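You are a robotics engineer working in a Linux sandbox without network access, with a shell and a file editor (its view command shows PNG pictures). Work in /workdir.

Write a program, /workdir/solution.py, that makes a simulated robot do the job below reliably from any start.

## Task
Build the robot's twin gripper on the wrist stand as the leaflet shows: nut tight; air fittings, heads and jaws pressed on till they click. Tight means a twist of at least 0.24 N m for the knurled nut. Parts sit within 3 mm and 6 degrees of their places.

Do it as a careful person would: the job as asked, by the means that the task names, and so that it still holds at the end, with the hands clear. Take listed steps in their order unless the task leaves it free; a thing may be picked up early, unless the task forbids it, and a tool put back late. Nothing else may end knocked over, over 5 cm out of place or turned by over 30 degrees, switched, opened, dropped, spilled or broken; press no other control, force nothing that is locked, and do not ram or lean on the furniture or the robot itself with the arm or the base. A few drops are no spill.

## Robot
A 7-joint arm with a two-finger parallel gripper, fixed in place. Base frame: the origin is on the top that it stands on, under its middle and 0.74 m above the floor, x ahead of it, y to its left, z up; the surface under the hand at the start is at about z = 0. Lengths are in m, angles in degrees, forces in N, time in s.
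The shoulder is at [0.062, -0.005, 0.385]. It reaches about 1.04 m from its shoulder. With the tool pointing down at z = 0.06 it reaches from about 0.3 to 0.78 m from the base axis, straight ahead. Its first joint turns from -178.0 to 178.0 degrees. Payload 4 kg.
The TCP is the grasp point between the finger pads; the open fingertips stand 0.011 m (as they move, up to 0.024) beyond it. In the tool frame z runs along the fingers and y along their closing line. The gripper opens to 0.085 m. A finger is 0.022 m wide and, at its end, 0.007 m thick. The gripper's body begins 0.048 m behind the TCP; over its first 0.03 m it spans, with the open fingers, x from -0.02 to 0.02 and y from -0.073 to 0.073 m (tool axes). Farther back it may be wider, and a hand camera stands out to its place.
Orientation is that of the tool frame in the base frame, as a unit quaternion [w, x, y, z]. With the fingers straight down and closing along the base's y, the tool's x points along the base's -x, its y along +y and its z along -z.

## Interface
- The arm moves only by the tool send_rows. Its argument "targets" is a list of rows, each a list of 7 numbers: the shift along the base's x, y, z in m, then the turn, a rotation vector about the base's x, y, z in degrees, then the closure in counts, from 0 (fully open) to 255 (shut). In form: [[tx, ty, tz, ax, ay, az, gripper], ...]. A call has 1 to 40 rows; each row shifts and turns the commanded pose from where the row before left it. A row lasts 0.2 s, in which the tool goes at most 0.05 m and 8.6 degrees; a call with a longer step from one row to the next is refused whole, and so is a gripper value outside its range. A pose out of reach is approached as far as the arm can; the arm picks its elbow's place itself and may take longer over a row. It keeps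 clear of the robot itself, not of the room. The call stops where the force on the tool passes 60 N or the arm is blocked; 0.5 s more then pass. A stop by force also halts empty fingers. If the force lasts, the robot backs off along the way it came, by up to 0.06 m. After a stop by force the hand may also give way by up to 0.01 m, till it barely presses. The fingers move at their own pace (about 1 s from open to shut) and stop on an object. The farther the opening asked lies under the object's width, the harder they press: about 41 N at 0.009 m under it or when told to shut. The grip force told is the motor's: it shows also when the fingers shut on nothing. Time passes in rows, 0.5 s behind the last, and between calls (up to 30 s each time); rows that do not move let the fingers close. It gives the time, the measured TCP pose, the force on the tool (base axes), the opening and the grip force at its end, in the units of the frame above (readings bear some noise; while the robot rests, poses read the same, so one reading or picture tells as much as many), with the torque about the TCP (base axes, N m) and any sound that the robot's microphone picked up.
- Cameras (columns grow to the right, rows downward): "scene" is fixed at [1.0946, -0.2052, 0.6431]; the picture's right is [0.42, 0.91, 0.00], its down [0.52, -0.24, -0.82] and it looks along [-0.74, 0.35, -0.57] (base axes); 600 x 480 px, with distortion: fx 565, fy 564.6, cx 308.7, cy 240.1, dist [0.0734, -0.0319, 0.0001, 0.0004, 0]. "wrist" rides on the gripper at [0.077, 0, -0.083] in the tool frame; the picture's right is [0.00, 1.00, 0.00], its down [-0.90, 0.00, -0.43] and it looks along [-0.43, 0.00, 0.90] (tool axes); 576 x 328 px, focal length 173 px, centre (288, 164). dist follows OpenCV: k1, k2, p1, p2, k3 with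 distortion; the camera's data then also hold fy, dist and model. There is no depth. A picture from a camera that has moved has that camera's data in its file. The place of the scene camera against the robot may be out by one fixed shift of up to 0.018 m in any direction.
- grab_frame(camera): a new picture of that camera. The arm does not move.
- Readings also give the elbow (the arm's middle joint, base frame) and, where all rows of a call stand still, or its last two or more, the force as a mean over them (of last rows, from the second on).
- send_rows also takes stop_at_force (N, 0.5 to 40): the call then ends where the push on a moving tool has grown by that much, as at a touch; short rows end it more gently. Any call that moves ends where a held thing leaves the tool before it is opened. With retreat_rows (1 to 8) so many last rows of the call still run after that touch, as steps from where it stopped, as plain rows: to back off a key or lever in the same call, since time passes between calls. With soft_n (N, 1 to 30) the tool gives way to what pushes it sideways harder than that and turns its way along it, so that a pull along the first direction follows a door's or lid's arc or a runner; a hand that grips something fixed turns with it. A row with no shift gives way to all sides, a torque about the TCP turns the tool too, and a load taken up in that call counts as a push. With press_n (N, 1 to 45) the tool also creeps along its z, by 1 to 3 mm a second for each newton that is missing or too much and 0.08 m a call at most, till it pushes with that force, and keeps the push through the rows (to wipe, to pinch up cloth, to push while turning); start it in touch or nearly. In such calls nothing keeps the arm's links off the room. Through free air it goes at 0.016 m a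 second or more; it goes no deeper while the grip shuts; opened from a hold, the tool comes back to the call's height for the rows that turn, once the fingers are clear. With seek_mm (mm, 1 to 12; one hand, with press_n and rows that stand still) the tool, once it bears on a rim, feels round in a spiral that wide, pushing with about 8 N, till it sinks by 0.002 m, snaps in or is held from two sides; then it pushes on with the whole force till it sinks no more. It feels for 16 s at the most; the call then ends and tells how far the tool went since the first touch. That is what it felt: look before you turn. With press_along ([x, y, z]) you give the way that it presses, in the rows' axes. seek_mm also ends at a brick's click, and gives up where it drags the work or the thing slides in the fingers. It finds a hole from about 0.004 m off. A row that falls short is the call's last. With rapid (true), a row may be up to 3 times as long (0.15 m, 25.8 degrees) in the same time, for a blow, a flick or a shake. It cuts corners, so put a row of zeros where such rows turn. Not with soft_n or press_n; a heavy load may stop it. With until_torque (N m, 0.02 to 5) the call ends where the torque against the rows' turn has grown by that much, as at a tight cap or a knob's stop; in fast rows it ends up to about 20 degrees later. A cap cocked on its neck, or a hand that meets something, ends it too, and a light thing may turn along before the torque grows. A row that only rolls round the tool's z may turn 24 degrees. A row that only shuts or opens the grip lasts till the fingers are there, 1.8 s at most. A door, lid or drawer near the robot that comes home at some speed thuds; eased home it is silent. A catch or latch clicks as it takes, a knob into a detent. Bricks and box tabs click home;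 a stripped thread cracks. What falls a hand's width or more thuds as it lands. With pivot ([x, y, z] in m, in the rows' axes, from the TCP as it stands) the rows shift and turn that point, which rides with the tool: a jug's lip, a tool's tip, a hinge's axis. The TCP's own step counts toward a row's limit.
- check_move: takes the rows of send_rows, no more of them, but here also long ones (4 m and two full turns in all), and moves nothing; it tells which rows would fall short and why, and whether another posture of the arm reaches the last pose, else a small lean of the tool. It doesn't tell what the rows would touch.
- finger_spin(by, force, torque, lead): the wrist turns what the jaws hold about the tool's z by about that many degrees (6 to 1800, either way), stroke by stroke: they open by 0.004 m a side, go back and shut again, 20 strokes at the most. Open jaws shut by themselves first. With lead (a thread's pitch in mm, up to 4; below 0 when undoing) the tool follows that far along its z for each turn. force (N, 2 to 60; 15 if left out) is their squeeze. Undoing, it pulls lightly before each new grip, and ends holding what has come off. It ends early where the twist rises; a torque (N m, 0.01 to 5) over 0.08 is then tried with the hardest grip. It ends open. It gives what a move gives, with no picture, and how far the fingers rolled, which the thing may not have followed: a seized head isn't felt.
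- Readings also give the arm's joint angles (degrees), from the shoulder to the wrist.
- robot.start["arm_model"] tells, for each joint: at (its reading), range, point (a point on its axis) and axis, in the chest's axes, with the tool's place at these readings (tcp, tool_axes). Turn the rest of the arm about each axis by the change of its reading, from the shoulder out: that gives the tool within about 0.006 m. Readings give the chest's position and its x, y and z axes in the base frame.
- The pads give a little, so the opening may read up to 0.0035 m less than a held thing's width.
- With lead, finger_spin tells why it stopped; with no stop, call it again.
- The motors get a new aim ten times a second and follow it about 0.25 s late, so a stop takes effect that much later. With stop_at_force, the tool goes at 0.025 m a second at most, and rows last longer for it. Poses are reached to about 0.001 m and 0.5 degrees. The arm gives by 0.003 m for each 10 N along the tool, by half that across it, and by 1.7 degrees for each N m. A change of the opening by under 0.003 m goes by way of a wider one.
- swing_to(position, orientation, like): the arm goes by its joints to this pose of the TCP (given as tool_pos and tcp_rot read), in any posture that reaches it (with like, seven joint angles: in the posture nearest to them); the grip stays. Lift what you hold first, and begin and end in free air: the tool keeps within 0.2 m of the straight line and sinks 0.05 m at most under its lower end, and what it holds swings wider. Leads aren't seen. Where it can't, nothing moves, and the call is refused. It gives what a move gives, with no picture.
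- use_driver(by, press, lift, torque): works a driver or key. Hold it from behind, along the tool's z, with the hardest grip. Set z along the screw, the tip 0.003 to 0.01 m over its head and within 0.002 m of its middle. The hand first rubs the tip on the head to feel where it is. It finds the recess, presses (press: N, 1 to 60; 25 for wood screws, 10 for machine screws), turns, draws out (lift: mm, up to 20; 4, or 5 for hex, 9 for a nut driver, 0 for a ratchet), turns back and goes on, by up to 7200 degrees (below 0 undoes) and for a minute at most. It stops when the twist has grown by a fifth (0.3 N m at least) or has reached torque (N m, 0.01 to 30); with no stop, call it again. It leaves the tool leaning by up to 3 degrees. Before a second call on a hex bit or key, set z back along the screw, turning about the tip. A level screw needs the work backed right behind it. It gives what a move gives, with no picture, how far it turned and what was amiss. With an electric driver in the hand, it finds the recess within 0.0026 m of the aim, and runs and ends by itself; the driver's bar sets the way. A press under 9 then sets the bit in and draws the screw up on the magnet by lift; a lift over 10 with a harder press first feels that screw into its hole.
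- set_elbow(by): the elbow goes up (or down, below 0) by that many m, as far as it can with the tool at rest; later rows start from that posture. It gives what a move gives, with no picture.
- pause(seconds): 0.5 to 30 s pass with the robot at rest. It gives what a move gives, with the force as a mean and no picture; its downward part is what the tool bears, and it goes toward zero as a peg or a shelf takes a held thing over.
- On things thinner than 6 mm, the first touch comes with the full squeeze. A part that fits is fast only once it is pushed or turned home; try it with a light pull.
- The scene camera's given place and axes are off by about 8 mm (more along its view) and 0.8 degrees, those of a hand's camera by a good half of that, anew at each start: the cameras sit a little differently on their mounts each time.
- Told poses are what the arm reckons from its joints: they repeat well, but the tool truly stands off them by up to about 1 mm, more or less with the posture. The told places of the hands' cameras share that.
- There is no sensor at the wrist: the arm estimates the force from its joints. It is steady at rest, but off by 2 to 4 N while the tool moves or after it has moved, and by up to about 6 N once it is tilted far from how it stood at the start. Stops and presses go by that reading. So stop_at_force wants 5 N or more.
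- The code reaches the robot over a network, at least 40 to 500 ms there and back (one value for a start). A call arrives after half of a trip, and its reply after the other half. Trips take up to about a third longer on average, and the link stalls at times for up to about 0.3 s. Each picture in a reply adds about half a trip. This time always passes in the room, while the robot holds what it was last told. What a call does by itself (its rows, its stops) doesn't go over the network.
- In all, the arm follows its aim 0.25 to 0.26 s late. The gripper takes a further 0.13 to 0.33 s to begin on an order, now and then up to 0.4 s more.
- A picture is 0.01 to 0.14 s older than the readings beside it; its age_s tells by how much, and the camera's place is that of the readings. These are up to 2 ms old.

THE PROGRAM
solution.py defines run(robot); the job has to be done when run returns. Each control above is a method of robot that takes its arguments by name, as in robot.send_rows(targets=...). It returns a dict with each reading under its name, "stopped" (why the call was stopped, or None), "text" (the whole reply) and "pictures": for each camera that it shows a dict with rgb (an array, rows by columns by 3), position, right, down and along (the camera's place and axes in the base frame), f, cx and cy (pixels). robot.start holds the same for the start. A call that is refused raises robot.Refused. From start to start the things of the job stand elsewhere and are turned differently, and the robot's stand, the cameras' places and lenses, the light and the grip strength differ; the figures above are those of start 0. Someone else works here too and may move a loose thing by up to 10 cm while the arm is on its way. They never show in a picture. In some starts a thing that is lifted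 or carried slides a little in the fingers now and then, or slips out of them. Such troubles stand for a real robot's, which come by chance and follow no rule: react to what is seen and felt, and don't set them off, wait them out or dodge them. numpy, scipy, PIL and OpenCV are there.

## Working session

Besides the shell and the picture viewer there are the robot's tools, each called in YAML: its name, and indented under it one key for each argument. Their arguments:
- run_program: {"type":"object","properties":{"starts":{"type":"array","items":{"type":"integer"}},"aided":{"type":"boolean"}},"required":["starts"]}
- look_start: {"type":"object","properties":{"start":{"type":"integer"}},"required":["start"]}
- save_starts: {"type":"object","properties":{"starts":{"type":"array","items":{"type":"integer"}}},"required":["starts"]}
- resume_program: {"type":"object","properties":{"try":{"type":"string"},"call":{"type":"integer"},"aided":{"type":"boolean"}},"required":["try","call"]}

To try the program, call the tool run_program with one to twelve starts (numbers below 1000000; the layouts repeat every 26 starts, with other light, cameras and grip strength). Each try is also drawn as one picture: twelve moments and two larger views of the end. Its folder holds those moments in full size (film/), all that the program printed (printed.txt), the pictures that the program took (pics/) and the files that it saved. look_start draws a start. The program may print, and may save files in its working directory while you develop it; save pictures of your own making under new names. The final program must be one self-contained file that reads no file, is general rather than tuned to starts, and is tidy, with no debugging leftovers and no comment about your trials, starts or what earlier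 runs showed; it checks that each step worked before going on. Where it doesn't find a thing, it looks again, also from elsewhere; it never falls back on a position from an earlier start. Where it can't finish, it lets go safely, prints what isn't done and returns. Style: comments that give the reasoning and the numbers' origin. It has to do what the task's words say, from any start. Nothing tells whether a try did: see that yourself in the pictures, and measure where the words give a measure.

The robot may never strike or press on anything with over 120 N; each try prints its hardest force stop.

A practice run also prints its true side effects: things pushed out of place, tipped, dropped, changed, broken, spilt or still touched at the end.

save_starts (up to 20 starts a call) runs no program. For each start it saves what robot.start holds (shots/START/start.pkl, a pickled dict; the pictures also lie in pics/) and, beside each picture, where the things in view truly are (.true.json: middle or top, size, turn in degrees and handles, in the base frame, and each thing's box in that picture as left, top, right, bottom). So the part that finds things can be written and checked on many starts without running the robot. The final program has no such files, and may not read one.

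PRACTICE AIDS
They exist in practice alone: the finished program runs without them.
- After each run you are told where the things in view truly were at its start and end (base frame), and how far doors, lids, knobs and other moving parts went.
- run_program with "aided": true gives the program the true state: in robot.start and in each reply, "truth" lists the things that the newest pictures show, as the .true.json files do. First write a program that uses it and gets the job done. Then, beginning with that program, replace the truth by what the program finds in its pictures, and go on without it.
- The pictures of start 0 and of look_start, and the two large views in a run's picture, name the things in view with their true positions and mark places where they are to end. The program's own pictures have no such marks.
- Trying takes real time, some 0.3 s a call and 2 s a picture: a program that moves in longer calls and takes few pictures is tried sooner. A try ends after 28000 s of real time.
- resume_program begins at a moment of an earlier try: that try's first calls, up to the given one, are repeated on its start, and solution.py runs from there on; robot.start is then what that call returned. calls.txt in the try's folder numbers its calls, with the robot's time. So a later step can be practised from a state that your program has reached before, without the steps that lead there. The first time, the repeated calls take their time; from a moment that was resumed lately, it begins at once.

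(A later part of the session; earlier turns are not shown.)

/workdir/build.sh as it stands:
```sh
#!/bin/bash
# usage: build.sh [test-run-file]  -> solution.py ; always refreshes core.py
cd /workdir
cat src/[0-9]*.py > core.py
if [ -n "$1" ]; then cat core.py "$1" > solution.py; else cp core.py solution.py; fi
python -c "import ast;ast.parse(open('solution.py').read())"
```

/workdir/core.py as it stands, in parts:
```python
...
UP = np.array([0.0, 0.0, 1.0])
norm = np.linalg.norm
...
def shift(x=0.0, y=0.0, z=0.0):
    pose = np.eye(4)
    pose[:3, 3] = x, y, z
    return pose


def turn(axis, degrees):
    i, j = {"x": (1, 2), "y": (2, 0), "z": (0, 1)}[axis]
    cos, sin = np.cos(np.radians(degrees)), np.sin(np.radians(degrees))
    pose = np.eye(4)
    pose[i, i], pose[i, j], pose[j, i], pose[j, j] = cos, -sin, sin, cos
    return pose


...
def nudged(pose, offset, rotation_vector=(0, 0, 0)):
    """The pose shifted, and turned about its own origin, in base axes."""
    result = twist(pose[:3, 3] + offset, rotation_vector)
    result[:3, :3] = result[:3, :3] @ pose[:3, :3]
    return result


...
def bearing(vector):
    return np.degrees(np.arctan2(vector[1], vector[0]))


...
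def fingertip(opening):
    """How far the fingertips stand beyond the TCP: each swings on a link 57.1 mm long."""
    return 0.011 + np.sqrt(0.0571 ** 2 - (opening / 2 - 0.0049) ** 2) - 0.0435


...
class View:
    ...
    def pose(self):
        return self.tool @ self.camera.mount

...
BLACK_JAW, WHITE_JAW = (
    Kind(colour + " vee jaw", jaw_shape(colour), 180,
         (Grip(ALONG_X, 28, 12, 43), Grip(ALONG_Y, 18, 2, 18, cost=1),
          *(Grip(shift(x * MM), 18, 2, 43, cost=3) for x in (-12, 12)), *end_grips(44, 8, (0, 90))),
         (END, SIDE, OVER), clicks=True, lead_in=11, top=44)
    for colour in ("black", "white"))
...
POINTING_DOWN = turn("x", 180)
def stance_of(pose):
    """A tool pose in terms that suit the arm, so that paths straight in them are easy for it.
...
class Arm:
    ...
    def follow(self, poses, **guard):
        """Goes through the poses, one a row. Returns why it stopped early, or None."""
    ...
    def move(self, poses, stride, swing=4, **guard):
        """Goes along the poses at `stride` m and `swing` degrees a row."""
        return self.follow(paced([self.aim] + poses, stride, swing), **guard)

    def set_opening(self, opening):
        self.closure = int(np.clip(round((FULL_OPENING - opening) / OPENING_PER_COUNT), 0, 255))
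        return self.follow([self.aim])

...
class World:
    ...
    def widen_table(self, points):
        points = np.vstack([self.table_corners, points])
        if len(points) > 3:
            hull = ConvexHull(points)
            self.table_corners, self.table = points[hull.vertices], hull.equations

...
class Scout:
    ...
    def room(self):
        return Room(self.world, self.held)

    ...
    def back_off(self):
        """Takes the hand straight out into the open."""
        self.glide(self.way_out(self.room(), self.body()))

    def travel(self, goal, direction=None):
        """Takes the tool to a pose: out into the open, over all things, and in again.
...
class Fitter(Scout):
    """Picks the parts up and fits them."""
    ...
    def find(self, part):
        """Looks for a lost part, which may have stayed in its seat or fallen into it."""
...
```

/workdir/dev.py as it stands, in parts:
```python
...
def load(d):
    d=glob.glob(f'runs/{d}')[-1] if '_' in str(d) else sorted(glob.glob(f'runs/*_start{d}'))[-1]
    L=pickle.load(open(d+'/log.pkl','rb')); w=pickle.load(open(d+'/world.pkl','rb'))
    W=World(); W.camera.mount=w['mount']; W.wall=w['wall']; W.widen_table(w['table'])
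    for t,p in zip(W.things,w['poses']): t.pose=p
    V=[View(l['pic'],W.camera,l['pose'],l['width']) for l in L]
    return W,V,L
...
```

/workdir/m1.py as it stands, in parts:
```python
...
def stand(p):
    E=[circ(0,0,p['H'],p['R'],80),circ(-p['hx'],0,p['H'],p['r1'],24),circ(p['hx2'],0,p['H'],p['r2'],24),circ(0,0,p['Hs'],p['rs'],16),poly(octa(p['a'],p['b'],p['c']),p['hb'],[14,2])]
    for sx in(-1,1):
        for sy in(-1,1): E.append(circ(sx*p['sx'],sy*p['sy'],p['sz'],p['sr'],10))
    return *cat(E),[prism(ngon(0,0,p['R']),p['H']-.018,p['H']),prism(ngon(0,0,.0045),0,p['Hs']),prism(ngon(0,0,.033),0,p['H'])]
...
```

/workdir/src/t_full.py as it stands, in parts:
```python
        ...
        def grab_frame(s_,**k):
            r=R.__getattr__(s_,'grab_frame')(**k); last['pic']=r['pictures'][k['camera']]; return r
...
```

```bash
cd /workdir; grep -B6 -A7 "grasp on" runs/021_start158/log.txt | cut -c1-220; echo; grep -B3 -A22 "grasp on" runs/021_start161/log.txt | cut -c1-220; echo;  grep -B8 -A3 "slipped" runs/021_start160/log.txt | cut -c1-220
```

```text
[98 212s] push [ 0.   0.4 -0.1] aim [0. 0. 0.] F [0.4 0.1 1.9]  11.9
[101 215s] height v24 [ 0.1  0.3 -0.1] 0.78 err (array([-0. ,  0.1,  0. ]), 0)
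[101 215s] STEP carrier bar cpu 50
[105 232s] confirm v25 blue gripper head [154.5 129.8   0.1] moved [0.1 1.  0. ] err (array([-0.4,  0.8, -0.5]), 0.1) cost 11.8 lean 45 spin -40 seat False w42 off0 pitch 0
[107 236s]   * send_rows {'stop_at_force': 10} stopped in row 8: the force on the tool changed by as much as was asked; the commanded pose now lies on the row's line, as far along as the tool got None
[107 236s] closed 50.8 stopped in row 8: the force on the tool changed by as much as was asked; the commanded pose now lies on the row's line, as far along as the tool got F [-0.5 -1.7  2.4]
[109 239s] PRINT Trying again: the grasp on the blue gripper head failed.
[128 269s] recovered v29 blue gripper head 0 (array([155.1, 130.8,   0.1]), 'up', [0.0, 0.0, 1.0], 'flat', np.True_, 'err', (array([ 0.1,  0.8, -0.5]), -0.1)) cpu 68
[135 284s] confirm v30 blue gripper head [155.1 130.8   0.1] moved [-0.2 -0.1  0. ] err (array([-0.1,  0.7, -0.5]), -0.0) cost 13.1 lean 45 spin 140 seat False w42 off0 pitch 0
[138 292s] closed 41.9 None F [ 0.9 -2.6  1.1]
[139 292s] grasped v31 [ 0.5  0.7 -1.2] 0.67 err (array([ 0. ,  0.2, -0.9]), -0.3)
[152 316s] held v32 [ 0.  -0.1 -0.1] 0.63  [ 0.2 -0.2  0.2] 0.65 err (array([-0.3, -0. , -1. ]), 0.2)
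[154 321s]   * send_rows {'stop_at_force': 8} stopped in row 11: the force on the tool changed by as much as was asked; the commanded pose now lies on the row's line, as far along as the tool got None
[154 321s] push [ 0.2  0.1 -0.5] aim [ 0.   0.  -0.6] F [ 0.3 -0.6 -2.7]  41.9

[186 534s] STEP orange gripper head cpu 58
[192 546s] confirm v43 orange gripper head [915.7 159.5   0.1] moved [ 0.1 -1.6  0. ] err (array([-0.2, -0.1, -0.5]), -0.3) cost 20.2 lean 40 spin 48 seat False w64.3 off0 pitch 0
[195 553s] closed 0.0 None F [-0.6 -1.9 -0.2]
[197 557s] PRINT Trying again: the grasp on the orange gripper head failed.
[213 579s] recovered v47 orange gripper head 0 (array([826.8, 189.1,   0.1]), 'up', [0.0, 0.0, 1.0], 'flat', np.True_, 'err', (array([ 0.8, -0.9, -0.5]), 0.6)) cpu 61
[219 591s] confirm v48 orange gripper head [826.8 189.1   0.1] moved [-0.7  0.5  0. ] err (array([ 0.1, -0.4, -0.5]), 0.0) cost 4.9 lean 25 spin -63 seat True w42 off0 pitch 0
[222 598s] closed 42.1 None F [ 0.  -2.3 -0.3]
[223 598s] grasped v49 [0.3 0.2 0.8] 0.63 err (array([-0. , -0.3, -0.8]), 0.0)
[225 603s]   * send_rows {} stopped in row 8: the held thing left the tool; the commanded pose is now the measured one None
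[226 604s] PRINT Trying again: the orange gripper head slipped out of the fingers.
[240 625s] recovered v53 orange gripper head 0 (array([695.7, 192.3,   0.1]), 'up', [0.0, 0.0, 1.0], 'flat', np.True_, 'err', (array([-0.3,  0.3, -0.5]), 0.3)) cpu 65
[243 632s] confirm v54 orange gripper head [695.7 192.3   0.1] moved [ 0.2 -0.3  0. ] err (array([-0.1, -0.1, -0.5]), 0.5) cost 2.1 lean 5 spin -53 seat True w42 off0 pitch 0
[246 638s] closed 42.1 None F [ 0.2 -0.6 -1.2]
[247 638s] grasped v55 [ 0.4  0.5 -0.2] 0.58 err (array([-0.5,  0.4, -0.8]), 0.4)
[254 651s] held v56 [ 0.6  0.3 -0.1] 0.66  [ 0.7  0.5 -0.1] 0.67 err (array([-0.9, -0.5, -1.3]), 0.1)
[254 651s] seat v56 [-0.8  0.1 -0.   0.1] 0.79 held err (array([-0.9, -0.5, -1.3]), 0.1)
[255 653s] push [ 0.7  0.3 12.9] aim [ 0.  0. 13.] F [ 0.5 -1.2 -3.6]  42.1
[256 656s] push [ 0.6 -0.2  2.6] aim [0. 0. 3.] F [-0.1 -3.8 -3. ]  42.1
[257 657s]   * send_rows {} None snap
[257 657s] push [ 0.3 -0.4 -0.3] aim [ 0.  0. -4.] F [-3.9 -5.3  6.2] snap 42.1
[260 660s] height v57 [-0.7 -0.2 -0.7] 0.83 err (array([-0.1,  0.1, -0.5]), 0.0)
[260 660s] STEP black vee jaw cpu 66
[263 665s] confirm v58 black vee jaw [419.4 115.3   0.1] moved [-0.4 -0.5  0. ] err (array([ 0.1, -0.1,  0. ]), -0.3) cost 0.8 lean 5 spin 33 seat True w28 off0 pitch 0
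[266 671s] closed 28.1 None F [-1.5 -0.4 -1.6]
[267 671s] grasped v59 [ 0.2  0.3 -0.5] 0.42 err (array([-0.9, -0.5, -0.2]), -0.3)
[270 676s] held v60 [-0.2  0.3  0.5] 0.74  [-0.2  0.3  0.8] 0.74 err (array([-0.4,  0.4, -0.4]), 0.1)

[229 656s] grasped v47 [-0.2 -1.1 -0.3] 0.71 err (array([-0.3, -0.2, -0.2]), -0.4)
[237 674s] held v48 [ 0.6 -0.6  0.9] 0.65  [ 3.3 -0.4  0.6] 0.71 err (array([0.3, 0.6, 1.9]), -0.1)
[239 679s]   * send_rows {'stop_at_force': 8} stopped in row 10: the force on the tool changed by as much as was asked; the commanded pose now lies on the row's line, as far along as the tool got None
[239 679s] push [ 0.4 -0.1  2.5] aim [0.  0.  2.5] F [-1.5  0.  -2.9] snap 64.0
[252 702s] confirm v49 orange gripper head [ 340.  -240.     0.1] moved [ 0.3 -0.   0. ] err (array([ 0.3, -0. , -0.5]), -0.0) cost 2.4 lean 5 spin -28 seat True w42 off0 pitch 0
[255 710s] closed 42.0 None F [-0.2 -0.1  2.1]
[256 710s] grasped v50 [ 0.1  0.2 -0.1] 0.64 err (array([ 0.5,  0.3, -0.6]), -0.2)
[257 714s]   * send_rows {} stopped in row 10: the held thing left the tool; the commanded pose is now the measured one None
[258 715s] PRINT Trying again: the orange gripper head slipped out of the fingers.
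[274 743s] recovered v54 orange gripper head 0 (array([ 347.9, -238.7,    0.1]), 'up', [0.0, 0.0, 1.0], 'flat', np.True_, 'err', (array([ 0.9,  0.3, -0.5]), 0.3)) cpu 64
[284 760s] confirm v55 orange gripper head [ 347.9 -238.7    0.1] moved [-0.1  0.2  0. ] err (array([ 0.8,  0.5, -0.5]), 0.0) cost 2.3 lean 5 spin -22 seat True w42 off0 pitch 0
[287 768s] closed 42.0 None F [-0.1  1.4  0.7]
```

```bash
cd /workdir; cat > summ.py <<'E'
import sys,re,glob,numpy as np,collections
G=collections.defaultdict(list); S=collections.defaultdict(list); Hh=collections.defaultdict(list); HH=collections.defaultdict(list)
def nums(s): return [float(x) for x in re.findall(r'-?\d+\.?\d*(?:e-?\d+)?',s)]
for d in sorted(sum([glob.glob(f'runs/{a}*') for a in sys.argv[1:]],[])):
    try: lines=open(d+'/log.txt').read().split('\n')
    except: continue
    name='';ev=[];pushes=0
    for l in lines:
        b=l[l.find(']')+2:]; t=l[1:l.find(']')]
        if m:=re.match(r'confirm v\d+ ([a-z ]+?) \[',b): name=m[1]
        sh=name.replace('gripper ','').replace('vee ','')
        if m:=re.match(r'grasped v(\d+) \[(.*?)\] ([\d.]+) err (.*)',b):
            e=nums(m[4])[:3] or [0,0,0]; G[name].append((float(m[3]),np.hypot(*e[:2]),abs(nums(m[2])[1])))
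            if np.hypot(*e[:2])>2 or float(m[3])<.45: ev.append(f'grasped v{m[1]} {sh} sh{m[3]} e{e}')
        if m:=re.match(r'held v(\d+) \[(.*?)\] ([\d.]+) (SLID)? ?\[(.*?)\] ([\d.]+) err (.*)',b):
            e=nums(m[7])[:3] or [0,0,0]; HH[name].append((float(m[3]),np.hypot(*e[:2]),abs(e[2])))
            if m[4] or np.hypot(*e[:2])>2 or abs(e[2])>2.5: ev.append(f'held v{m[1]} {sh} {m[4] or ""} {nums(m[5])} {m[3]}/{m[6]} e{e}')
        if m:=re.match(r'seat v(\d+) \[(.*?)\] ([\d.]+)',b):
            S[name].append(float(m[3])); pushes=0
            if float(m[3])<.55 or np.hypot(*nums(m[2])[:2])>2: ev.append(f'seat v{m[1]} {sh} {nums(m[2])} {m[3]}')
        if m:=re.match(r'height v(\d+) \[(.*?)\] ([\d.]+)',b): Hh[name].append(float(m[3]))
        if b.startswith('push'):
            pushes+=1
            if pushes==5 and 'nut' not in name or pushes==7: ev.append(f'[{t}] hard {sh}')
        if b.startswith('pressed'): ev.append(f'[{t}] pressed {sh} {nums(b)[2]}')
        if 'pop' in b and '*' in b: ev.append(f'[{t}] POP {sh}')
        if '*' in b and 'stopped' in b and 'as much as was asked' not in b and 'left the tool' not in b: ev.append(f'[{t}] {b[:150]}')
        if b.startswith(('PRINT T','FAIL','UNTIL','PRINT G')) and 'slipped' not in b: ev.append(f'[{t}] '+b.replace('PRINT Trying again: the ','')[:60])
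        if 'left the tool' in b or b.startswith('FORCED'): ev.append(f'[{t}] DROP {sh}')
        if m:=re.match(r'recovered v(\d+) ([a-z ]+?) (\d) (.*) cpu',b):
            n=nums(m[4].replace('np.float64','')); ev.append(f'rec v{m[1]} #{m[3]} '+(f'{np.round(n[:3]).astype(int).tolist()} up{n[5]} {"" if "True" in m[4] else "TILT"} e{n[6:9]}' if n else 'None'))
    print(d[5:],'|','; '.join(ev))
for k in G: print(f'{k:20} grasp share min {min(x[0] for x in G[k]):.2f} med {np.median([x[0] for x in G[k]]):.2f} err {np.median([x[1] for x in G[k]]):.1f} | held min {min(x[0] for x in HH[k]):.2f} err {np.median([x[1] for x in HH[k]]):.1f} | seat {min(S[k] or [0]):.2f} | height min {min(Hh[k] or [0]):.2f} med {np.median(Hh[k] or [0]):.2f}')
E
python summ.py 021; grep -h -A3 "push.*35\.[0-9]$" runs/021_start15[679]/log.txt | grep push | cut -c1-120 | head -20
```

```text
021_start156 | grasped v60 black jaw sh0.41 e[0.2, 0.4, -0.2]; [276 698s] POP black jaw; [283 712s] pressed black jaw -0.3; [346 811s] pressed white jaw -0.4; [354 824s] pressed white jaw -0.3; [360 836s] pressed white jaw 0.1; [366 846s] pressed white jaw 0.4
021_start157 | 
021_start158 | rec v20 #0 [586, 487, 0] up1.0  e[-0.2, 0.3, 0.0]; [109 239s] grasp on the blue gripper head failed.; rec v29 #0 [155, 131, 0] up1.0  e[0.1, 0.8, -0.5]; [255 691s] POP air fitting; [260 700s] pressed air fitting -0.4; [358 869s] POP black jaw; [365 884s] pressed black jaw -0.3; [411 964s] pressed white jaw -0.4; [419 980s] pressed white jaw -0.1; [425 992s] pressed white jaw 0.2; [431 1004s] pressed white jaw 0.4
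021_start159 | held v18 carrier bar SLID [-0.2, 0.2, 6.7] 0.37/0.77 e[0.2, -0.2, 0.1]
021_start160 | [175 554s] POP air fitting; [180 564s] pressed air fitting -0.3; [257 714s] DROP orange head; rec v54 #0 [348, -239, 0] up1.0  e[0.9, 0.3, -0.5]; [383 957s] POP white jaw; [383 957s] pressed white jaw -0.1; [390 972s] pressed white jaw -0.2; [397 986s] pressed white jaw 0.1; [403 1000s] pressed white jaw 0.2; [409 1013s] pressed white jaw 0.4
021_start161 | held v19 carrier bar  [-0.0, -0.4, 0.1] 0.31/0.31 e[-1.2, -0.1, 10.9]; held v40 blue head SLID [5.2, 0.9, -2.2] 0.29/0.75 e[-0.5, -0.9, -1.4]; held v41 blue head SLID [5.1, 0.6, -2.0] 0.3/0.75 e[0.2, -1.2, -1.5]; [197 557s] grasp on the orange gripper head failed.; rec v47 #0 [827, 189, 0] up1.0  e[0.8, -0.9, -0.5]; [225 603s] DROP orange head; rec v53 #0 [696, 192, 0] up1.0  e[-0.3, 0.3, -0.5]; grasped v59 black jaw sh0.42 e[-0.9, -0.5, -0.2]; [275 685s] hard black jaw; grasped v63 black jaw sh0.38 e[-0.2, 0.3, -0.2]; rec v71 #0 [280, 169, 9] up0.0  e[-0.0, 0.3, 0.0]
021_start162 | [126 439s] pressed knurled nut -0.5; [142 468s] POP air fitting; [147 477s] pressed air fitting -0.4; held v33 air fitting SLID [4.8, -0.0, 0.3] 0.43/0.73 e[-0.7, -0.4, -1.4]; held v34 air fitting SLID [5.7, 0.3, 0.9] 0.5/0.69 e[-0.3, -0.6, -1.0]; [260 675s] POP white jaw; [271 696s] pressed white jaw -0.3; [300 746s] pressed white jaw -0.5; [307 760s] pressed white jaw -0.5; [313 774s] pressed white jaw 0.1; [319 785s] pressed white jaw 0.1
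021_start163 | seat v54 black jaw [-0.6, -2.0, -0.8, 0.1] 0.74; held v62 white jaw SLID [2.6, 0.4, 0.8] 0.81/0.95 e[-0.2, -0.5, -0.6]
021_start164 | [149 490s] DROP air fitting; rec v37 #0 [393, 202, 30] up-0.69 TILT e[0.1, 0.3, -0.4]; [214 600s] air fitting isn't where it was seen.; [230 625s] hard air fitting; held v51 air fitting SLID [4.1, -0.0, -2.9] 0.55/0.98 e[-0.4, 0.2, -4.7]; held v52 air fitting SLID [1.6, -0.2, -3.4] 0.65/0.97 e[-0.7, -0.1, -1.0]
021_start165 | [288 735s] POP white jaw; [296 752s] pressed white jaw -0.7; [320 796s] pressed white jaw -0.5; [327 810s] pressed white jaw -0.6; [333 823s] pressed white jaw 0.1; [339 834s] pressed white jaw -0.3
021_start166 | [211 584s] POP black jaw; [211 584s] hard black jaw; [217 595s] pressed black jaw -0.5; grasped v57 white jaw sh0.96 e[-1.2, -1.7, -0.3]; [278 704s] POP white jaw; [278 704s] hard white jaw; [285 719s] pressed white jaw -0.4; [292 732s] pressed white jaw -0.4; [299 746s] pressed white jaw -0.5; [305 759s] pressed white jaw 0.4; [311 770s] pressed white jaw -0.3
021_start167 | grasped v22 carrier bar sh0.25 e[54.3, 12.5, -0.8]; held v23 carrier bar  [0.8, 0.1, -0.9] 0.28/0.29 e[-56.6, 0.3, -0.4]; [107 205s] hard carrier bar; held v24 carrier bar  [0.9, -0.2, -1.2] 0.3/0.31 e[-57.0, 0.8, -0.8]; [116 217s] hard carrier bar; held v25 carrier bar  [0.9, 0.1, -1.2] 0.28/0.3 e[-56.9, 0.2, -1.1]; [125 229s] hard carrier bar; held v26 carrier bar  [0.9, 0.1, -1.4] 0.28/0.31 e[-56.6, 0.5, -1.2]; [134 240s] hard carrier bar; [135 242s] carrier bar won't go into its seat.; held v27 carrier bar SLID [0.7, -0.2, 9.9] 0.12/0.36 e[-27.0, -46.4, -11.8]; [146 258s] carrier bar isn't where it was seen.; [224 562s] POP air fitting; [229 571s] pressed air fitting -0.7; [304 683s] POP black jaw; [311 697s] pressed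 black jaw -0.5; [377 799s] pressed white jaw -0.7; [385 813s] pressed white jaw -0.7; [391 825s] pressed white jaw -0.1; [397 835s] pressed white jaw 0.1
thick dowel          grasp share min 0.54 med 0.72 err 0.6 | held min 0.53 err 0.5 | seat 0.69 | height min 0.61 med 0.76
thin dowel           grasp share min 0.47 med 0.68 err 0.4 | held min 0.48 err 0.4 | seat 0.73 | height min 0.62 med 0.76
blue gripper head    grasp share min 0.53 med 0.68 err 0.6 | held min 0.29 err 0.8 | seat 0.72 | height min 0.72 med 0.78
carrier bar          grasp share min 0.25 med 0.74 err 0.5 | held min 0.12 err 0.7 | seat 0.57 | height min 0.73 med 0.81
thick washer         grasp share min 0.55 med 0.72 err 0.6 | held min 0.65 err 0.4 | seat 0.62 | height min 0.73 med 0.82
knurled nut          grasp share min 0.70 med 0.81 err 0.6 | held min 0.68 err 0.5 | seat 0.68 | height min 0.76 med 0.85
air fitting          grasp share min 0.55 med 0.69 err 0.7 | held min 0.43 err 0.5 | seat 0.62 | height min 0.71 med 0.80
orange gripper head  grasp share min 0.57 med 0.67 err 0.6 | held min 0.58 err 0.7 | seat 0.59 | height min 0.77 med 0.79
black vee jaw        grasp share min 0.38 med 0.68 err 0.6 | held min 0.56 err 0.7 | seat 0.67 | height min 0.67 med 0.89
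white vee jaw        grasp share min 0.63 med 0.82 err 0.6 | held min 0.71 err 0.6 | seat 0.66 | height min 0.74 med 0.94
[169 355s] push [-0.1  0.1  8.7] aim [0. 0. 9.] F [-1.2  0.8 -1.7]  35.5
[170 357s] push [ 0.3 -0.4  0.7] aim [0.  0.  0.8] F [-0.7  0.4  1.2]  35.5
[177 434s] push [ 0.3 -0.4 -4. ] aim [ 0.3 -0.4 -4. ] F [ 0.   1.  -0.1]  53.4
[178 496s] push [-0.3  0.1 -7.1] aim [-0.3  0.1 -7.1] F [0.5 0.9 0. ]  53.4
[128 293s] push [-0.   0.7  8.7] aim [0. 0. 9.] F [-0.3 -0.7 -0.7]  35.2
[129 295s] push [ 0.6 -0.8  1.1] aim [0.  0.  1.1] F [-0.5 -1.6  1.4]  35.2
[136 373s] push [ 0.1 -1.1 -4.7] aim [ 0.1 -1.1 -4.7] F [-0.3 -0.8  0.2]  54.1
[137 436s] push [ 0.2 -0.8 -7.6] aim [ 0.2 -0.8 -7.6] F [-0.3 -1.4  0.9]  54.1
[124 228s] push [ 0.4 -0.3  8.7] aim [0. 0. 9.] F [ 0.8  1.6 -1.4]  35.6
[125 231s] push [-0.3  0.6  0.2] aim [0.  0.  0.2] F [ 1.3  0.5 -0.6]  35.6
[133 309s] push [-0.3 -0.  -4.1] aim [-0.3 -0.  -4.1] F [2.3 1.2 0.3]  54.0
[134 371s] push [-0.2  0.6 -6.4] aim [-0.2  0.6 -6.4] F [ 1.3  1.1 -0.1]  54.0
```

```bash
cd /workdir; for f in 156 158 160 162 165 166 167; do grep -n -B4 -A0 -E "\*.*pop" runs/021_start$f/log.txt | cut -c1-125 | sed 's/stopped in row/row/; s/the force on the tool.*/force/' | cut -d' ' -f1,3- | grep -v "seat v\|held v"; done; grep -A12 "held v62" runs/021_start163/log.txt | head -1
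```

```text
115-[274 push [-0.   0.1 14.6] aim [ 0.  0. 15.] F [-0.7  1.3 -1.3]  28.1
116-[275 push [ 0.3 -0.2  3.3] aim [0. 0. 3.] F [-1.1  0.5  0.4]  28.1
117:[276   * send_rows {} None snap, pop
81-[252 push [-0.7 -0.  14.3] aim [ 0.  0. 14.] F [1.2 0.  0.7]  17.2
82-[253 push [-0.2  0.4  2.9] aim [0. 0. 3.] F [ 1.1  0.3 -0.3]  17.2
83-[254   * send_rows {} None snap
84-[254 push [0.2 0.5 0.8] aim [ 0.  0. -4.] F [-1.  -0.8 13.5] snap 17.2
85:[255   * send_rows {} None pop
--
138-[356 push [ 0.6 -0.3 14.9] aim [ 0.  0. 15.] F [ 1.2  1.3 -1. ]  28.1
139-[357 push [-0.   0.4  2.9] aim [0. 0. 3.] F [-0.5  0.7 -0.3]  28.1
140:[358   * send_rows {} None snap, pop
63-[172 push [-0.4 -0.4 14.2] aim [ 0.  0. 14.] F [ 0.3  0.  -0.7]  15.2
64-[173 push [0.3 0.1 3.4] aim [0. 0. 3.] F [ 0.1 -0.1  1.4]  15.2
65-[174   * send_rows {} None snap
66-[174 push [0.1 0.4 0.4] aim [ 0.  0. -4.] F [-2.4  0.8 12.7] snap 15.2
67:[175   * send_rows {} None pop
--
155-[372 push [-0.3 -0.4  3.3] aim [0. 0. 3.] F [ 0.1 -0.1  1.5]  18.0
156-[373   * send_rows {} None snap
157-[373 push [-0.2 -0.3  0.3] aim [ 0.  0. -4.] F [-3.8  0.1 10.9] snap 18.0
158-[376 height v74 [ 0.7 -0.5  6.9] 0.77 err (array([-0.3,  0.2, -0. ]), 0.9)
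159:[383   * send_rows {} None pop
62-[139 push [ 0.  -0.  14.2] aim [ 0.  0. 14.] F [-0.2 -0.1 -0.3]  15.7
63-[140 push [0.1 0.1 3.5] aim [0. 0. 3.] F [ 1.3 -0.2  0.5]  15.7
64-[141   * send_rows {} None snap
65-[141 push [0.1 0.2 0.8] aim [ 0.  0. -4.] F [-0.6 -0.2 11. ] snap 15.2
66:[142   * send_rows {} None pop
--
132-[258 push [-0.3 -0.1 15. ] aim [ 0.  0. 15.] F [-0.6 -0.6 -0.5]  28.0
133-[259 push [0.  0.4 3.4] aim [0. 0. 3.] F [ 0.  -0.5  0.2]  28.0
134:[260   * send_rows {} None snap, pop
132-[286 push [-1.1  0.2 14.7] aim [ 0.  0. 15.] F [ 0.7 -0.6  1. ]  28.1
133-[287 push [-0.1  0.2  2.7] aim [0. 0. 3.] F [ 2.3 -0.4  1.8]  28.1
134:[288   * send_rows {} None snap, pop
102-[207 push [-0.3  0.4 14.8] aim [ 0.  0. 15.] F [-0.4  0.4 -1.1]  18.0
103-[208 push [0.1 0.4 8.1] aim [0. 0. 3.] F [-3.  -1.2  7.9]  18.0
104-[209 push [ 0.1 -0.3  9.8] aim [ 0.   0.  10.1] F [-1.   0.3 -2.7]  18.0
105-[210 push [-0.4 -0.2  1.9] aim [0. 0. 3.] F [-2.5 -0.9  0.1]  18.0
106:[211   * send_rows {} None snap, pop
--
138-[275   * send_rows {'stop_at_force': 10} row 9: force
139-[275 push [ 0.3 -0.4  8. ] aim [0.  0.  8.1] F [-1.3 -0.7  1.3]  27.9
140-[276 push [ 0.1  0.8 10.2] aim [ 0.  0. 10.] F [0.1 1.5 0. ]  27.9
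141-[277 push [-0.4 -0.1  2.4] aim [0. 0. 3.] F [-2.2 -0.1  0.1]  27.9
142:[278   * send_rows {} None snap, pop
114-[221 push [ 0.3  0.8 13.6] aim [ 0.  0. 14.] F [-1.1  1.5  2.5]  16.8
115-[222 push [0.  0.5 3.3] aim [0. 0. 3.] F [-1.6  1.8  3.2]  16.8
116-[223   * send_rows {} None snap
117-[223 push [-0.3  0.3  0.7] aim [ 0.  0. -4.] F [-2.3 -0.4 18.4] snap 16.8
118:[224   * send_rows {} None pop
--
160-[302 push [ 0.1  0.3 14.2] aim [ 0.  0. 15.] F [0.2 1.3 0.5]  28.1
161-[303 push [-0.  -0.6  3.3] aim [0. 0. 3.] F [-0.6 -0.7  2.6]  28.1
162:[304   * send_rows {} None snap, pop
[294 657s] held v62 [ 1.6 -0.2  0.1] 0.81 SLID [2.6 0.4 0.8] 0.95 err (array([-0.2, -0.5, -0.6]), -0.2)
```

```bash
cd /workdir; for f in 156 158 160 162 165 166 167; do echo -n "$f: "; grep -E "STEP|\*.*(pop|snap)|pressed" runs/021_start$f/log.txt | sed -E 's/^\[[0-9]+ [0-9]+s\] +//; s/STEP ([a-z]+) .*/\n  [\1]/; s/\* send_rows.*(None|got) //; s/pressed.*/P/' | tr '\n' ' ' | sed 's/  */ /g; s/.*\[knurled\]//'; echo; done; grep -B6 -A3 "pop" runs/021_start156/log.txt | cut -c1-150 | head -14
```

```text
156:  [air] snap [air] snap [blue] snap [orange] snap [black] snap, pop P [black] snap, snap [white] snap [white] snap P P P P 
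158:  [air] snap pop snap P [air] snap [blue] snap [orange] snap [black] snap [black] snap, pop P [white] snap [white] snap P P P P 
160:  [air] snap pop snap P [air] snap [blue] snap [orange] snap [black] snap [black] snap [white] snap [white] snap pop P P P P P 
162:  P [air] snap pop snap P [air] snap [blue] snap [orange] snap [black] snap [black] snap [white] snap, pop P [white] snap P P P P 
165:  [air] snap [air] snap [blue] snap [orange] snap [black] snap [black] snap [white] snap, pop P [white] snap P P P P 
166:  [air] snap [air] snap [blue] snap [orange] snap [black] snap, pop P [black] snap, snap [white] snap [white] snap, pop P P P P P 
167:  [air] snap pop snap P [air] snap [blue] snap [orange] snap [black] snap, pop P [black] snap [white] snap [white] snap P P P P 
[267 684s] closed 28.1 None F [-1.2  0.9 -0.3]
[268 684s] grasped v60 [ 0.2 -0.2 -1.7] 0.41 err (array([ 0.2,  0.4, -0.2]), -0.2)
[273 692s] held v61 [-0.3  0.3  0.3] 0.64  [0.2 0.6 0.7] 0.69 err (array([0.1, 0.6, 0.4]), 0.2)
[273 692s] seat v61 [ 0.3 -0.1 -1.1 -0.4] 0.7 held err (array([0.1, 0.6, 0.4]), 0.2)
[274 694s] push [-0.   0.1 14.6] aim [ 0.  0. 15.] F [-0.7  1.3 -1.3]  28.1
[275 696s] push [ 0.3 -0.2  3.3] aim [0. 0. 3.] F [-1.1  0.5  0.4]  28.1
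[276 698s]   * send_rows {} None snap, pop
[276 698s] push [ 0.5 -0.4  1.1] aim [ 0.  0. -4.] F [-2.5 -0.2 12.3] snap, pop 28.1
[283 712s] pressed [ 1.  -0.1 -0.3] aim [ 0.  0. -6.] F [-1.7 -1.7 13.8] snap, pop 0.0
[285 714s] STEP black vee jaw cpu 116
[290 723s] confirm v62 black vee jaw [ 52.3 323.1   0.1] moved [-0.9  0.2  0. ] err (array([-0.6,  0.3,  0. ]), 0.0) cost 0.9 lean 0 spin 57 seat True
[293 729s] closed 28.1 None F [-0.8  0.8  1.4]
```

```bash
cd /workdir; export OMP_NUM_THREADS=1; python - <<'E'
import pickle
for n,c in ((156,276),(158,358),(162,260),(165,288),(167,304),(166,211),(160,383)):
    L=pickle.load(open(f'runs/021_start{n}/log.pkl','rb'))
    print(n,'pop at',c)
    for l in L:
        if c-8<l['call']<c+45 and l['truth']:
            s=[(t['name'][:3]+t['name'][-4:],round(t['centre'][2]*1000),[round(z*1000) for z in t['foot_top_z']],t['tilt']) for t in l['truth'] if ('head' in t['name'] or 'jaw' in t['name']) and .09<t['centre'][2]<.142 and (('bl' in t['name'][:2])==(n in (156,158,167,166)))]
            if s: print('   ',l['call'],*s)
E
grep -n -i "snap\|pop" runs/021_start158/calls.txt | head -20; tail -5 runs/021_start158/calls.txt
```

```text
156 pop at 276
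    273 ('bluhead', 100, [72, 127], 0)
    290 ('bluhead', 100, [72, 127], 0) ('bla jaw', 138, [116, 160], 0)
    294 ('bluhead', 100, [72, 127], 0) ('bla jaw', 138, [116, 160], 0)
    297 ('bluhead', 100, [72, 127], 0) ('bla jaw', 138, [116, 160], 0)
    303 ('bluhead', 100, [72, 127], 0) ('bla jaw', 138, [116, 160], 0) ('bla jaw', 138, [116, 160], 0)
    308 ('bluhead', 100, [72, 127], 0) ('bla jaw', 138, [116, 160], 0) ('bla jaw', 138, [116, 160], 0)
    312 ('bluhead', 100, [72, 127], 0) ('bla jaw', 138, [116, 160], 0) ('bla jaw', 138, [116, 160], 0)
    316 ('bluhead', 100, [72, 127], 0) ('bla jaw', 138, [116, 160], 0) ('bla jaw', 138, [116, 160], 0)
158 pop at 358
    351 ('bluhead', 100, [72, 127], 0) ('bla jaw', 138, [116, 160], 0)
    355 ('bluhead', 100, [72, 127], 0) ('bla jaw', 138, [116, 160], 0)
    371 ('bluhead', 100, [72, 127], 0) ('bla jaw', 138, [116, 160], 0) ('bla jaw', 138, [116, 160], 0)
    375 ('bluhead', 100, [72, 127], 0) ('bla jaw', 138, [116, 160], 0) ('bla jaw', 138, [116, 160], 0)
    379 ('bluhead', 100, [72, 127], 0) ('bla jaw', 138, [116, 160], 0) ('bla jaw', 138, [116, 160], 0)
    385 ('bluhead', 100, [72, 127], 0) ('bla jaw', 138, [116, 160], 0) ('bla jaw', 138, [116, 160], 0)
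    389 ('bluhead', 100, [72, 127], 0) ('bla jaw', 138, [116, 160], 0) ('bla jaw', 138, [116, 160], 0)
    393 ('bluhead', 100, [72, 127], 0) ('bla jaw', 138, [116, 160], 0) ('bla jaw', 138, [116, 160], 0)
    398 ('bluhead', 100, [72, 127], 0) ('bla jaw', 138, [116, 160], 0) ('bla jaw', 138, [116, 160], 0)
162 pop at 260
    257 ('orahead', 100, [72, 127], 0)
    280 ('orahead', 100, [72, 127], 0) ('whi jaw', 138, [116, 160], 0)
    284 ('orahead', 100, [72, 127], 0) ('whi jaw', 138, [116, 160], 0)
    288 ('orahead', 100, [72, 127], 0) ('whi jaw', 138, [116, 160], 0)
    294 ('orahead', 100, [72, 127], 0) ('whi jaw', 138, [116, 160], 0) ('whi jaw', 138, [116, 160], 0)
165 pop at 288
    281 ('orahead', 100, [72, 127], 0)
    285 ('orahead', 100, [72, 127], 0)
    302 ('orahead', 100, [72, 127], 0) ('whi jaw', 138, [116, 160], 0)
    306 ('orahead', 100, [72, 127], 0) ('whi jaw', 138, [116, 160], 0)
    309 ('orahead', 100, [72, 127], 0) ('whi jaw', 138, [116, 160], 0)
    315 ('orahead', 100, [72, 127], 0) ('whi jaw', 138, [116, 160], 0) ('whi jaw', 138, [116, 160], 0)
167 pop at 304
    298 ('bluhead', 100, [72, 127], 0)
    301 ('bluhead', 100, [72, 127], 0)
    317 ('bluhead', 100, [72, 127], 0) ('bla jaw', 138, [116, 160], 0)
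    321 ('bluhead', 100, [72, 127], 0) ('bla jaw', 138, [116, 160], 0)
    327 ('bluhead', 100, [72, 127], 0) ('bla jaw', 138, [116, 160], 0)
    333 ('bluhead', 100, [72, 127], 0) ('bla jaw', 138, [116, 160], 0) ('bla jaw', 138, [116, 160], 0)
    337 ('bluhead', 100, [72, 127], 0) ('bla jaw', 138, [116, 160], 0) ('bla jaw', 138, [116, 160], 0)
    341 ('bluhead', 100, [72, 127], 0) ('bla jaw', 138, [116, 160], 0) ('bla jaw', 138, [116, 160], 0)
    344 ('bluhead', 100, [72, 127], 0) ('bla jaw', 138, [116, 160], 0) ('bla jaw', 138, [116, 160], 0)
166 pop at 211
    206 ('bluhead', 100, [72, 127], 0)
    226 ('bluhead', 100, [72, 127], 0) ('bla jaw', 138, [116, 160], 0)
    230 ('bluhead', 100, [72, 127], 0) ('bla jaw', 138, [116, 160], 0)
    234 ('bluhead', 100, [72, 127], 0) ('bla jaw', 138, [116, 160], 0)
    240 ('bluhead', 100, [72, 127], 0) ('bla jaw', 138, [116, 160], 0) ('bla jaw', 138, [116, 160], 0)
    245 ('bluhead', 100, [72, 127], 0) ('bla jaw', 138, [116, 160], 0) ('bla jaw', 138, [116, 160], 0)
    249 ('bluhead', 100, [72, 127], 0) ('bla jaw', 138, [116, 160], 0) ('bla jaw', 138, [116, 160], 0)
    255 ('bluhead', 100, [72, 127], 0) ('bla jaw', 138, [116, 160], 0) ('bla jaw', 138, [116, 160], 0)
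160 pop at 383
    376 ('orahead', 100, [72, 127], 0) ('whi jaw', 138, [116, 160], 0) ('whi jaw', 138, [116, 160], 0)
429 998.6 s send_rows
430 1001.4 s send_rows
431 1003.6 s send_rows
432 1005.9 s send_rows
433 1006.9 s send_rows
```

```bash
cd /workdir; cat > src/t_pull.py <<'E'
import pickle, glob
def run(robot):
    s=Fitter(robot); W=s.world; arm=s.arm
    np.set_printoptions(precision=1,suppress=True,linewidth=200)
    c=min((pickle.load(open(f,'rb')) for f in glob.glob('/workdir/runs/021_*/world.pkl')),key=lambda c:norm((c['aim']-arm.pose)[:3,3]))
    W.camera.mount=c['mount']; W.wall=c['wall']; W.widen_table(c['table']); arm.closure=c['closure']; arm.aim=c['aim']
    for t,p,q in zip(W.things,c['poses'],c['seated']): t.pose=p; t.seated=t.done=q
    def tr(name):
        r=robot.grab_frame(camera='wrist'); return [(t['name'][:3],[round(z*1000) for z in t['foot_top_z']],t['tilt']) for t in r['truth'] if t['name'] in name]
    for head,jaw in ((W.parts[7],BLACK_JAW),(W.parts[8],WHITE_JAW)):
        names=(head.kind.name,jaw.name)
        arm.set_opening(.085); room=s.room()
        tools=[shift(*head.pose[:2,3],.145+fingertip(.074))@POINTING_DOWN@turn('z',side-bearing(W.stand.pose[:,0])) for side in (0,180)]
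        tool=min(tools,key=lambda t:abs(stance_of(t)[5]))
        s.travel(nudged(tool,UP*.05),UP); arm.move([tool],.004); arm.sounds=''
        arm.set_opening(0.071); print(head.kind.name,'closed',round(arm.opening*1000,1),arm.sounds,arm.force,tr(names))
        for k in range(1,7):
            arm.sounds=''; arm.follow([nudged(tool,UP*k*.001)]*2); print('  up',k,round((arm.pose-tool)[2,3]*1000,1),'F',arm.force,arm.sounds,tr(names) if k%2==0 else '')
        for k in (3,1,0,-1,-2,-4):
            arm.sounds=''; arm.follow([nudged(tool,UP*k*.001)]*2); print('  dn',k,round((arm.pose-tool)[2,3]*1000,1),'F',arm.force,arm.sounds)
        arm.sounds=''; arm.set_opening(.085); s.back_off(); print('  open',arm.sounds,tr(names))
E
./build.sh src/t_pull.py; tail -1 runs/021_start158/calls.txt runs/021_start162/calls.txt runs/021_start165/calls.txt 2>/dev/null || for n in 158 162 165; do tail -n1 runs/021_start$n/calls.txt; done
```

```text
433 1006.9 s send_rows
321 788.4 s send_rows
341 837.6 s send_rows
```

```bash
cd /workdir; tail -n 5 solution.py | cut -c1-160; ls runs | tail -4
```

```text
        for k in range(1,7):
            arm.sounds=''; arm.follow([nudged(tool,UP*k*.001)]*2); print('  up',k,round((arm.pose-tool)[2,3]*1000,1),'F',arm.force,arm.sounds,tr(names) if k%2==
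        for k in (3,1,0,-1,-2,-4):
            arm.sounds=''; arm.follow([nudged(tool,UP*k*.001)]*2); print('  dn',k,round((arm.pose-tool)[2,3]*1000,1),'F',arm.force,arm.sounds)
        arm.sounds=''; arm.set_opening(.085); s.back_off(); print('  open',arm.sounds,tr(names))
021_start164
021_start165
021_start166
021_start167
```

resume_program:
  try: "021_start158"
  call: 433
  aided: true

```text
start 158: the program ran to its end; ended at 1062 s after 46 calls; force stops 0; side effects: none; picture: runs/022_start158/film.png
truly, at the start (base frame, m): thick dowel middle [0.72, 0.272, 0.016], turned -117.0 degrees; thin dowel middle [0.586, 0.487, 0.016], turned 24.0 degrees; carrier bar middle [-0.04, 0.402, 0.011], turned 142.0 degrees; thick washer middle [0.531, 0.123, 0.005], turned 126.0 degrees; knurled nut middle [0.204, 0.382, 0.011], turned -45.0 degrees; air fitting middle [0.498, 0.189, 0.019], turned 176.0 degrees; air fitting middle [0.435, 0.198, 0.019], turned -63.0 degrees; blue gripper head middle [0.155, 0.13, 0.028], turned 39.0 degrees; black vee jaw middle [0.202, 0.294, 0.022], turned -64.0 degrees; black vee jaw middle [0.134, 0.311, 0.022], turned -18.0 degrees; orange gripper head middle [0.326, 0.078, 0.028], turned 19.0 degrees; white vee jaw middle [0.394, 0.329, 0.022], turned 129.0 degrees; white vee jaw middle [0.738, 0.207, 0.022], turned -108.0 degrees; leaflet middle [0.32, 0.53, 0.133], turned -1.0 degrees; dowel holder middle [0.57, 0.35, 0.008], turned 0.0 degrees
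truly, at the end (base frame, m): thin dowel middle [0.331, 0.245, 0.063], turned 54.0 degrees; carrier bar middle [0.3, 0.245, 0.071], turned 0.0 degrees; thick washer middle [0.3, 0.245, 0.077], turned 161.0 degrees; knurled nut middle [0.3, 0.245, 0.093], turned -75.0 degrees; air fitting middle [0.187, 0.246, 0.081], turned -140.0 degrees; air fitting middle [0.413, 0.245, 0.081], turned -48.0 degrees; blue gripper head middle [0.231, 0.246, 0.1], turned 0.0 degrees; black vee jaw middle [0.231, 0.218, 0.138], turned 0.0 degrees; black vee jaw middle [0.231, 0.274, 0.138], turned 0.0 degrees; orange gripper head middle [0.369, 0.245, 0.1], turned -180.0 degrees; white vee jaw middle [0.369, 0.217, 0.138], turned -180.0 degrees; white vee jaw middle [0.369, 0.273, 0.138], turned 0.0 degrees; dowel holder middle [0.57, 0.35, 0.008], turned 0.0 degrees; leaflet middle [0.32, 0.53, 0.133], turned -1.0 degrees
blue gripper head closed 73.9  [ 1.1  3.5 -0.8] [('blu', [72, 127], 0), ('bla', [116, 160], 0), ('bla', [116, 160], 0)]
  up 1 -0.2 F [ 1.6  4.  -4.2]  
  up 2 0.2 F [ 0.8  1.9 -6.3]  [('blu', [72, 128], 0), ('bla', [116, 160], 0), ('bla', [116, 161], 0)]
  up 3 0.3 F [ 0.8  1.5 -7. ]  
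  up 4 1.6 F [ 0.8  1.5 -7. ]  [('blu', [73, 129], 0), ('bla', [117, 162], 0), ('bla', [118, 162], 0)]
  up 5 3.0 F [ 1.5  1.6 -6.5]  
  up 6 4.1 F [ 1.4  1.5 -6.8]  [('blu', [76, 131], 0), ('bla', [120, 164], 0), ('bla', [120, 165], 1)]
  dn 3 1.4 F [ 1.   1.1 -4.3] 
  dn 1 1.0 F [1.5 0.4 1.5] 
  dn 0 -0.3 F [-0.2  3.5 -1. ] 
  dn -1 -0.3 F [0.2 5.2 2.1] 
  dn -2 -1.0 F [0.7 3.1 3.5] 
  dn -4 -2.3 F [1.2 3.8 3.5] 
  open  [('blu', [72, 127], 0), ('bla', [116, 160], 0), ('bla', [116, 160], 0)]
orange gripper head closed 73.9  [1.  1.  0.6] [('ora', [72, 127], 0), ('whi', [116, 160], 0), ('whi', [116, 160], 0)]
  up 1 0.4 F [ 2.   2.6 -2.8]  
  up 2 0.7 F [ 1.1  1.9 -4.6] pop [('ora', [72, 128], 1), ('whi', [116, 160], 1), ('whi', [117, 161], 1)]
  up 3 2.1 F [ 0.1  1.2 -3.4]  
  up 4 2.7 F [-0.6  0.5 -4.8]  [('ora', [74, 130], 1), ('whi', [118, 162], 0), ('whi', [119, 163], 1)]
  up 5 3.7 F [-0.6  1.3 -4.7]  
  up 6 4.6 F [-0.6  0.6 -5. ]  [('ora', [76, 132], 1), ('whi', [120, 164], 0), ('whi', [120, 165], 1)]
  dn 3 1.9 F [ 1.1  1.  -4.2] 
  dn 1 1.6 F [0.8 0.8 1.1] 
  dn 0 1.1 F [0.8 0.3 3.7] 
  dn -1 0.2 F [0.3 1.9 2.8] 
  dn -2 -0.1 F [0.4 0.4 4.8] 
  dn -4 -2.0 F [ 0.6 -0.7  5.9] 
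  open  [('ora', [72, 127], 0), ('whi', [116, 160], 0), ('whi', [116, 160], 0)]
```

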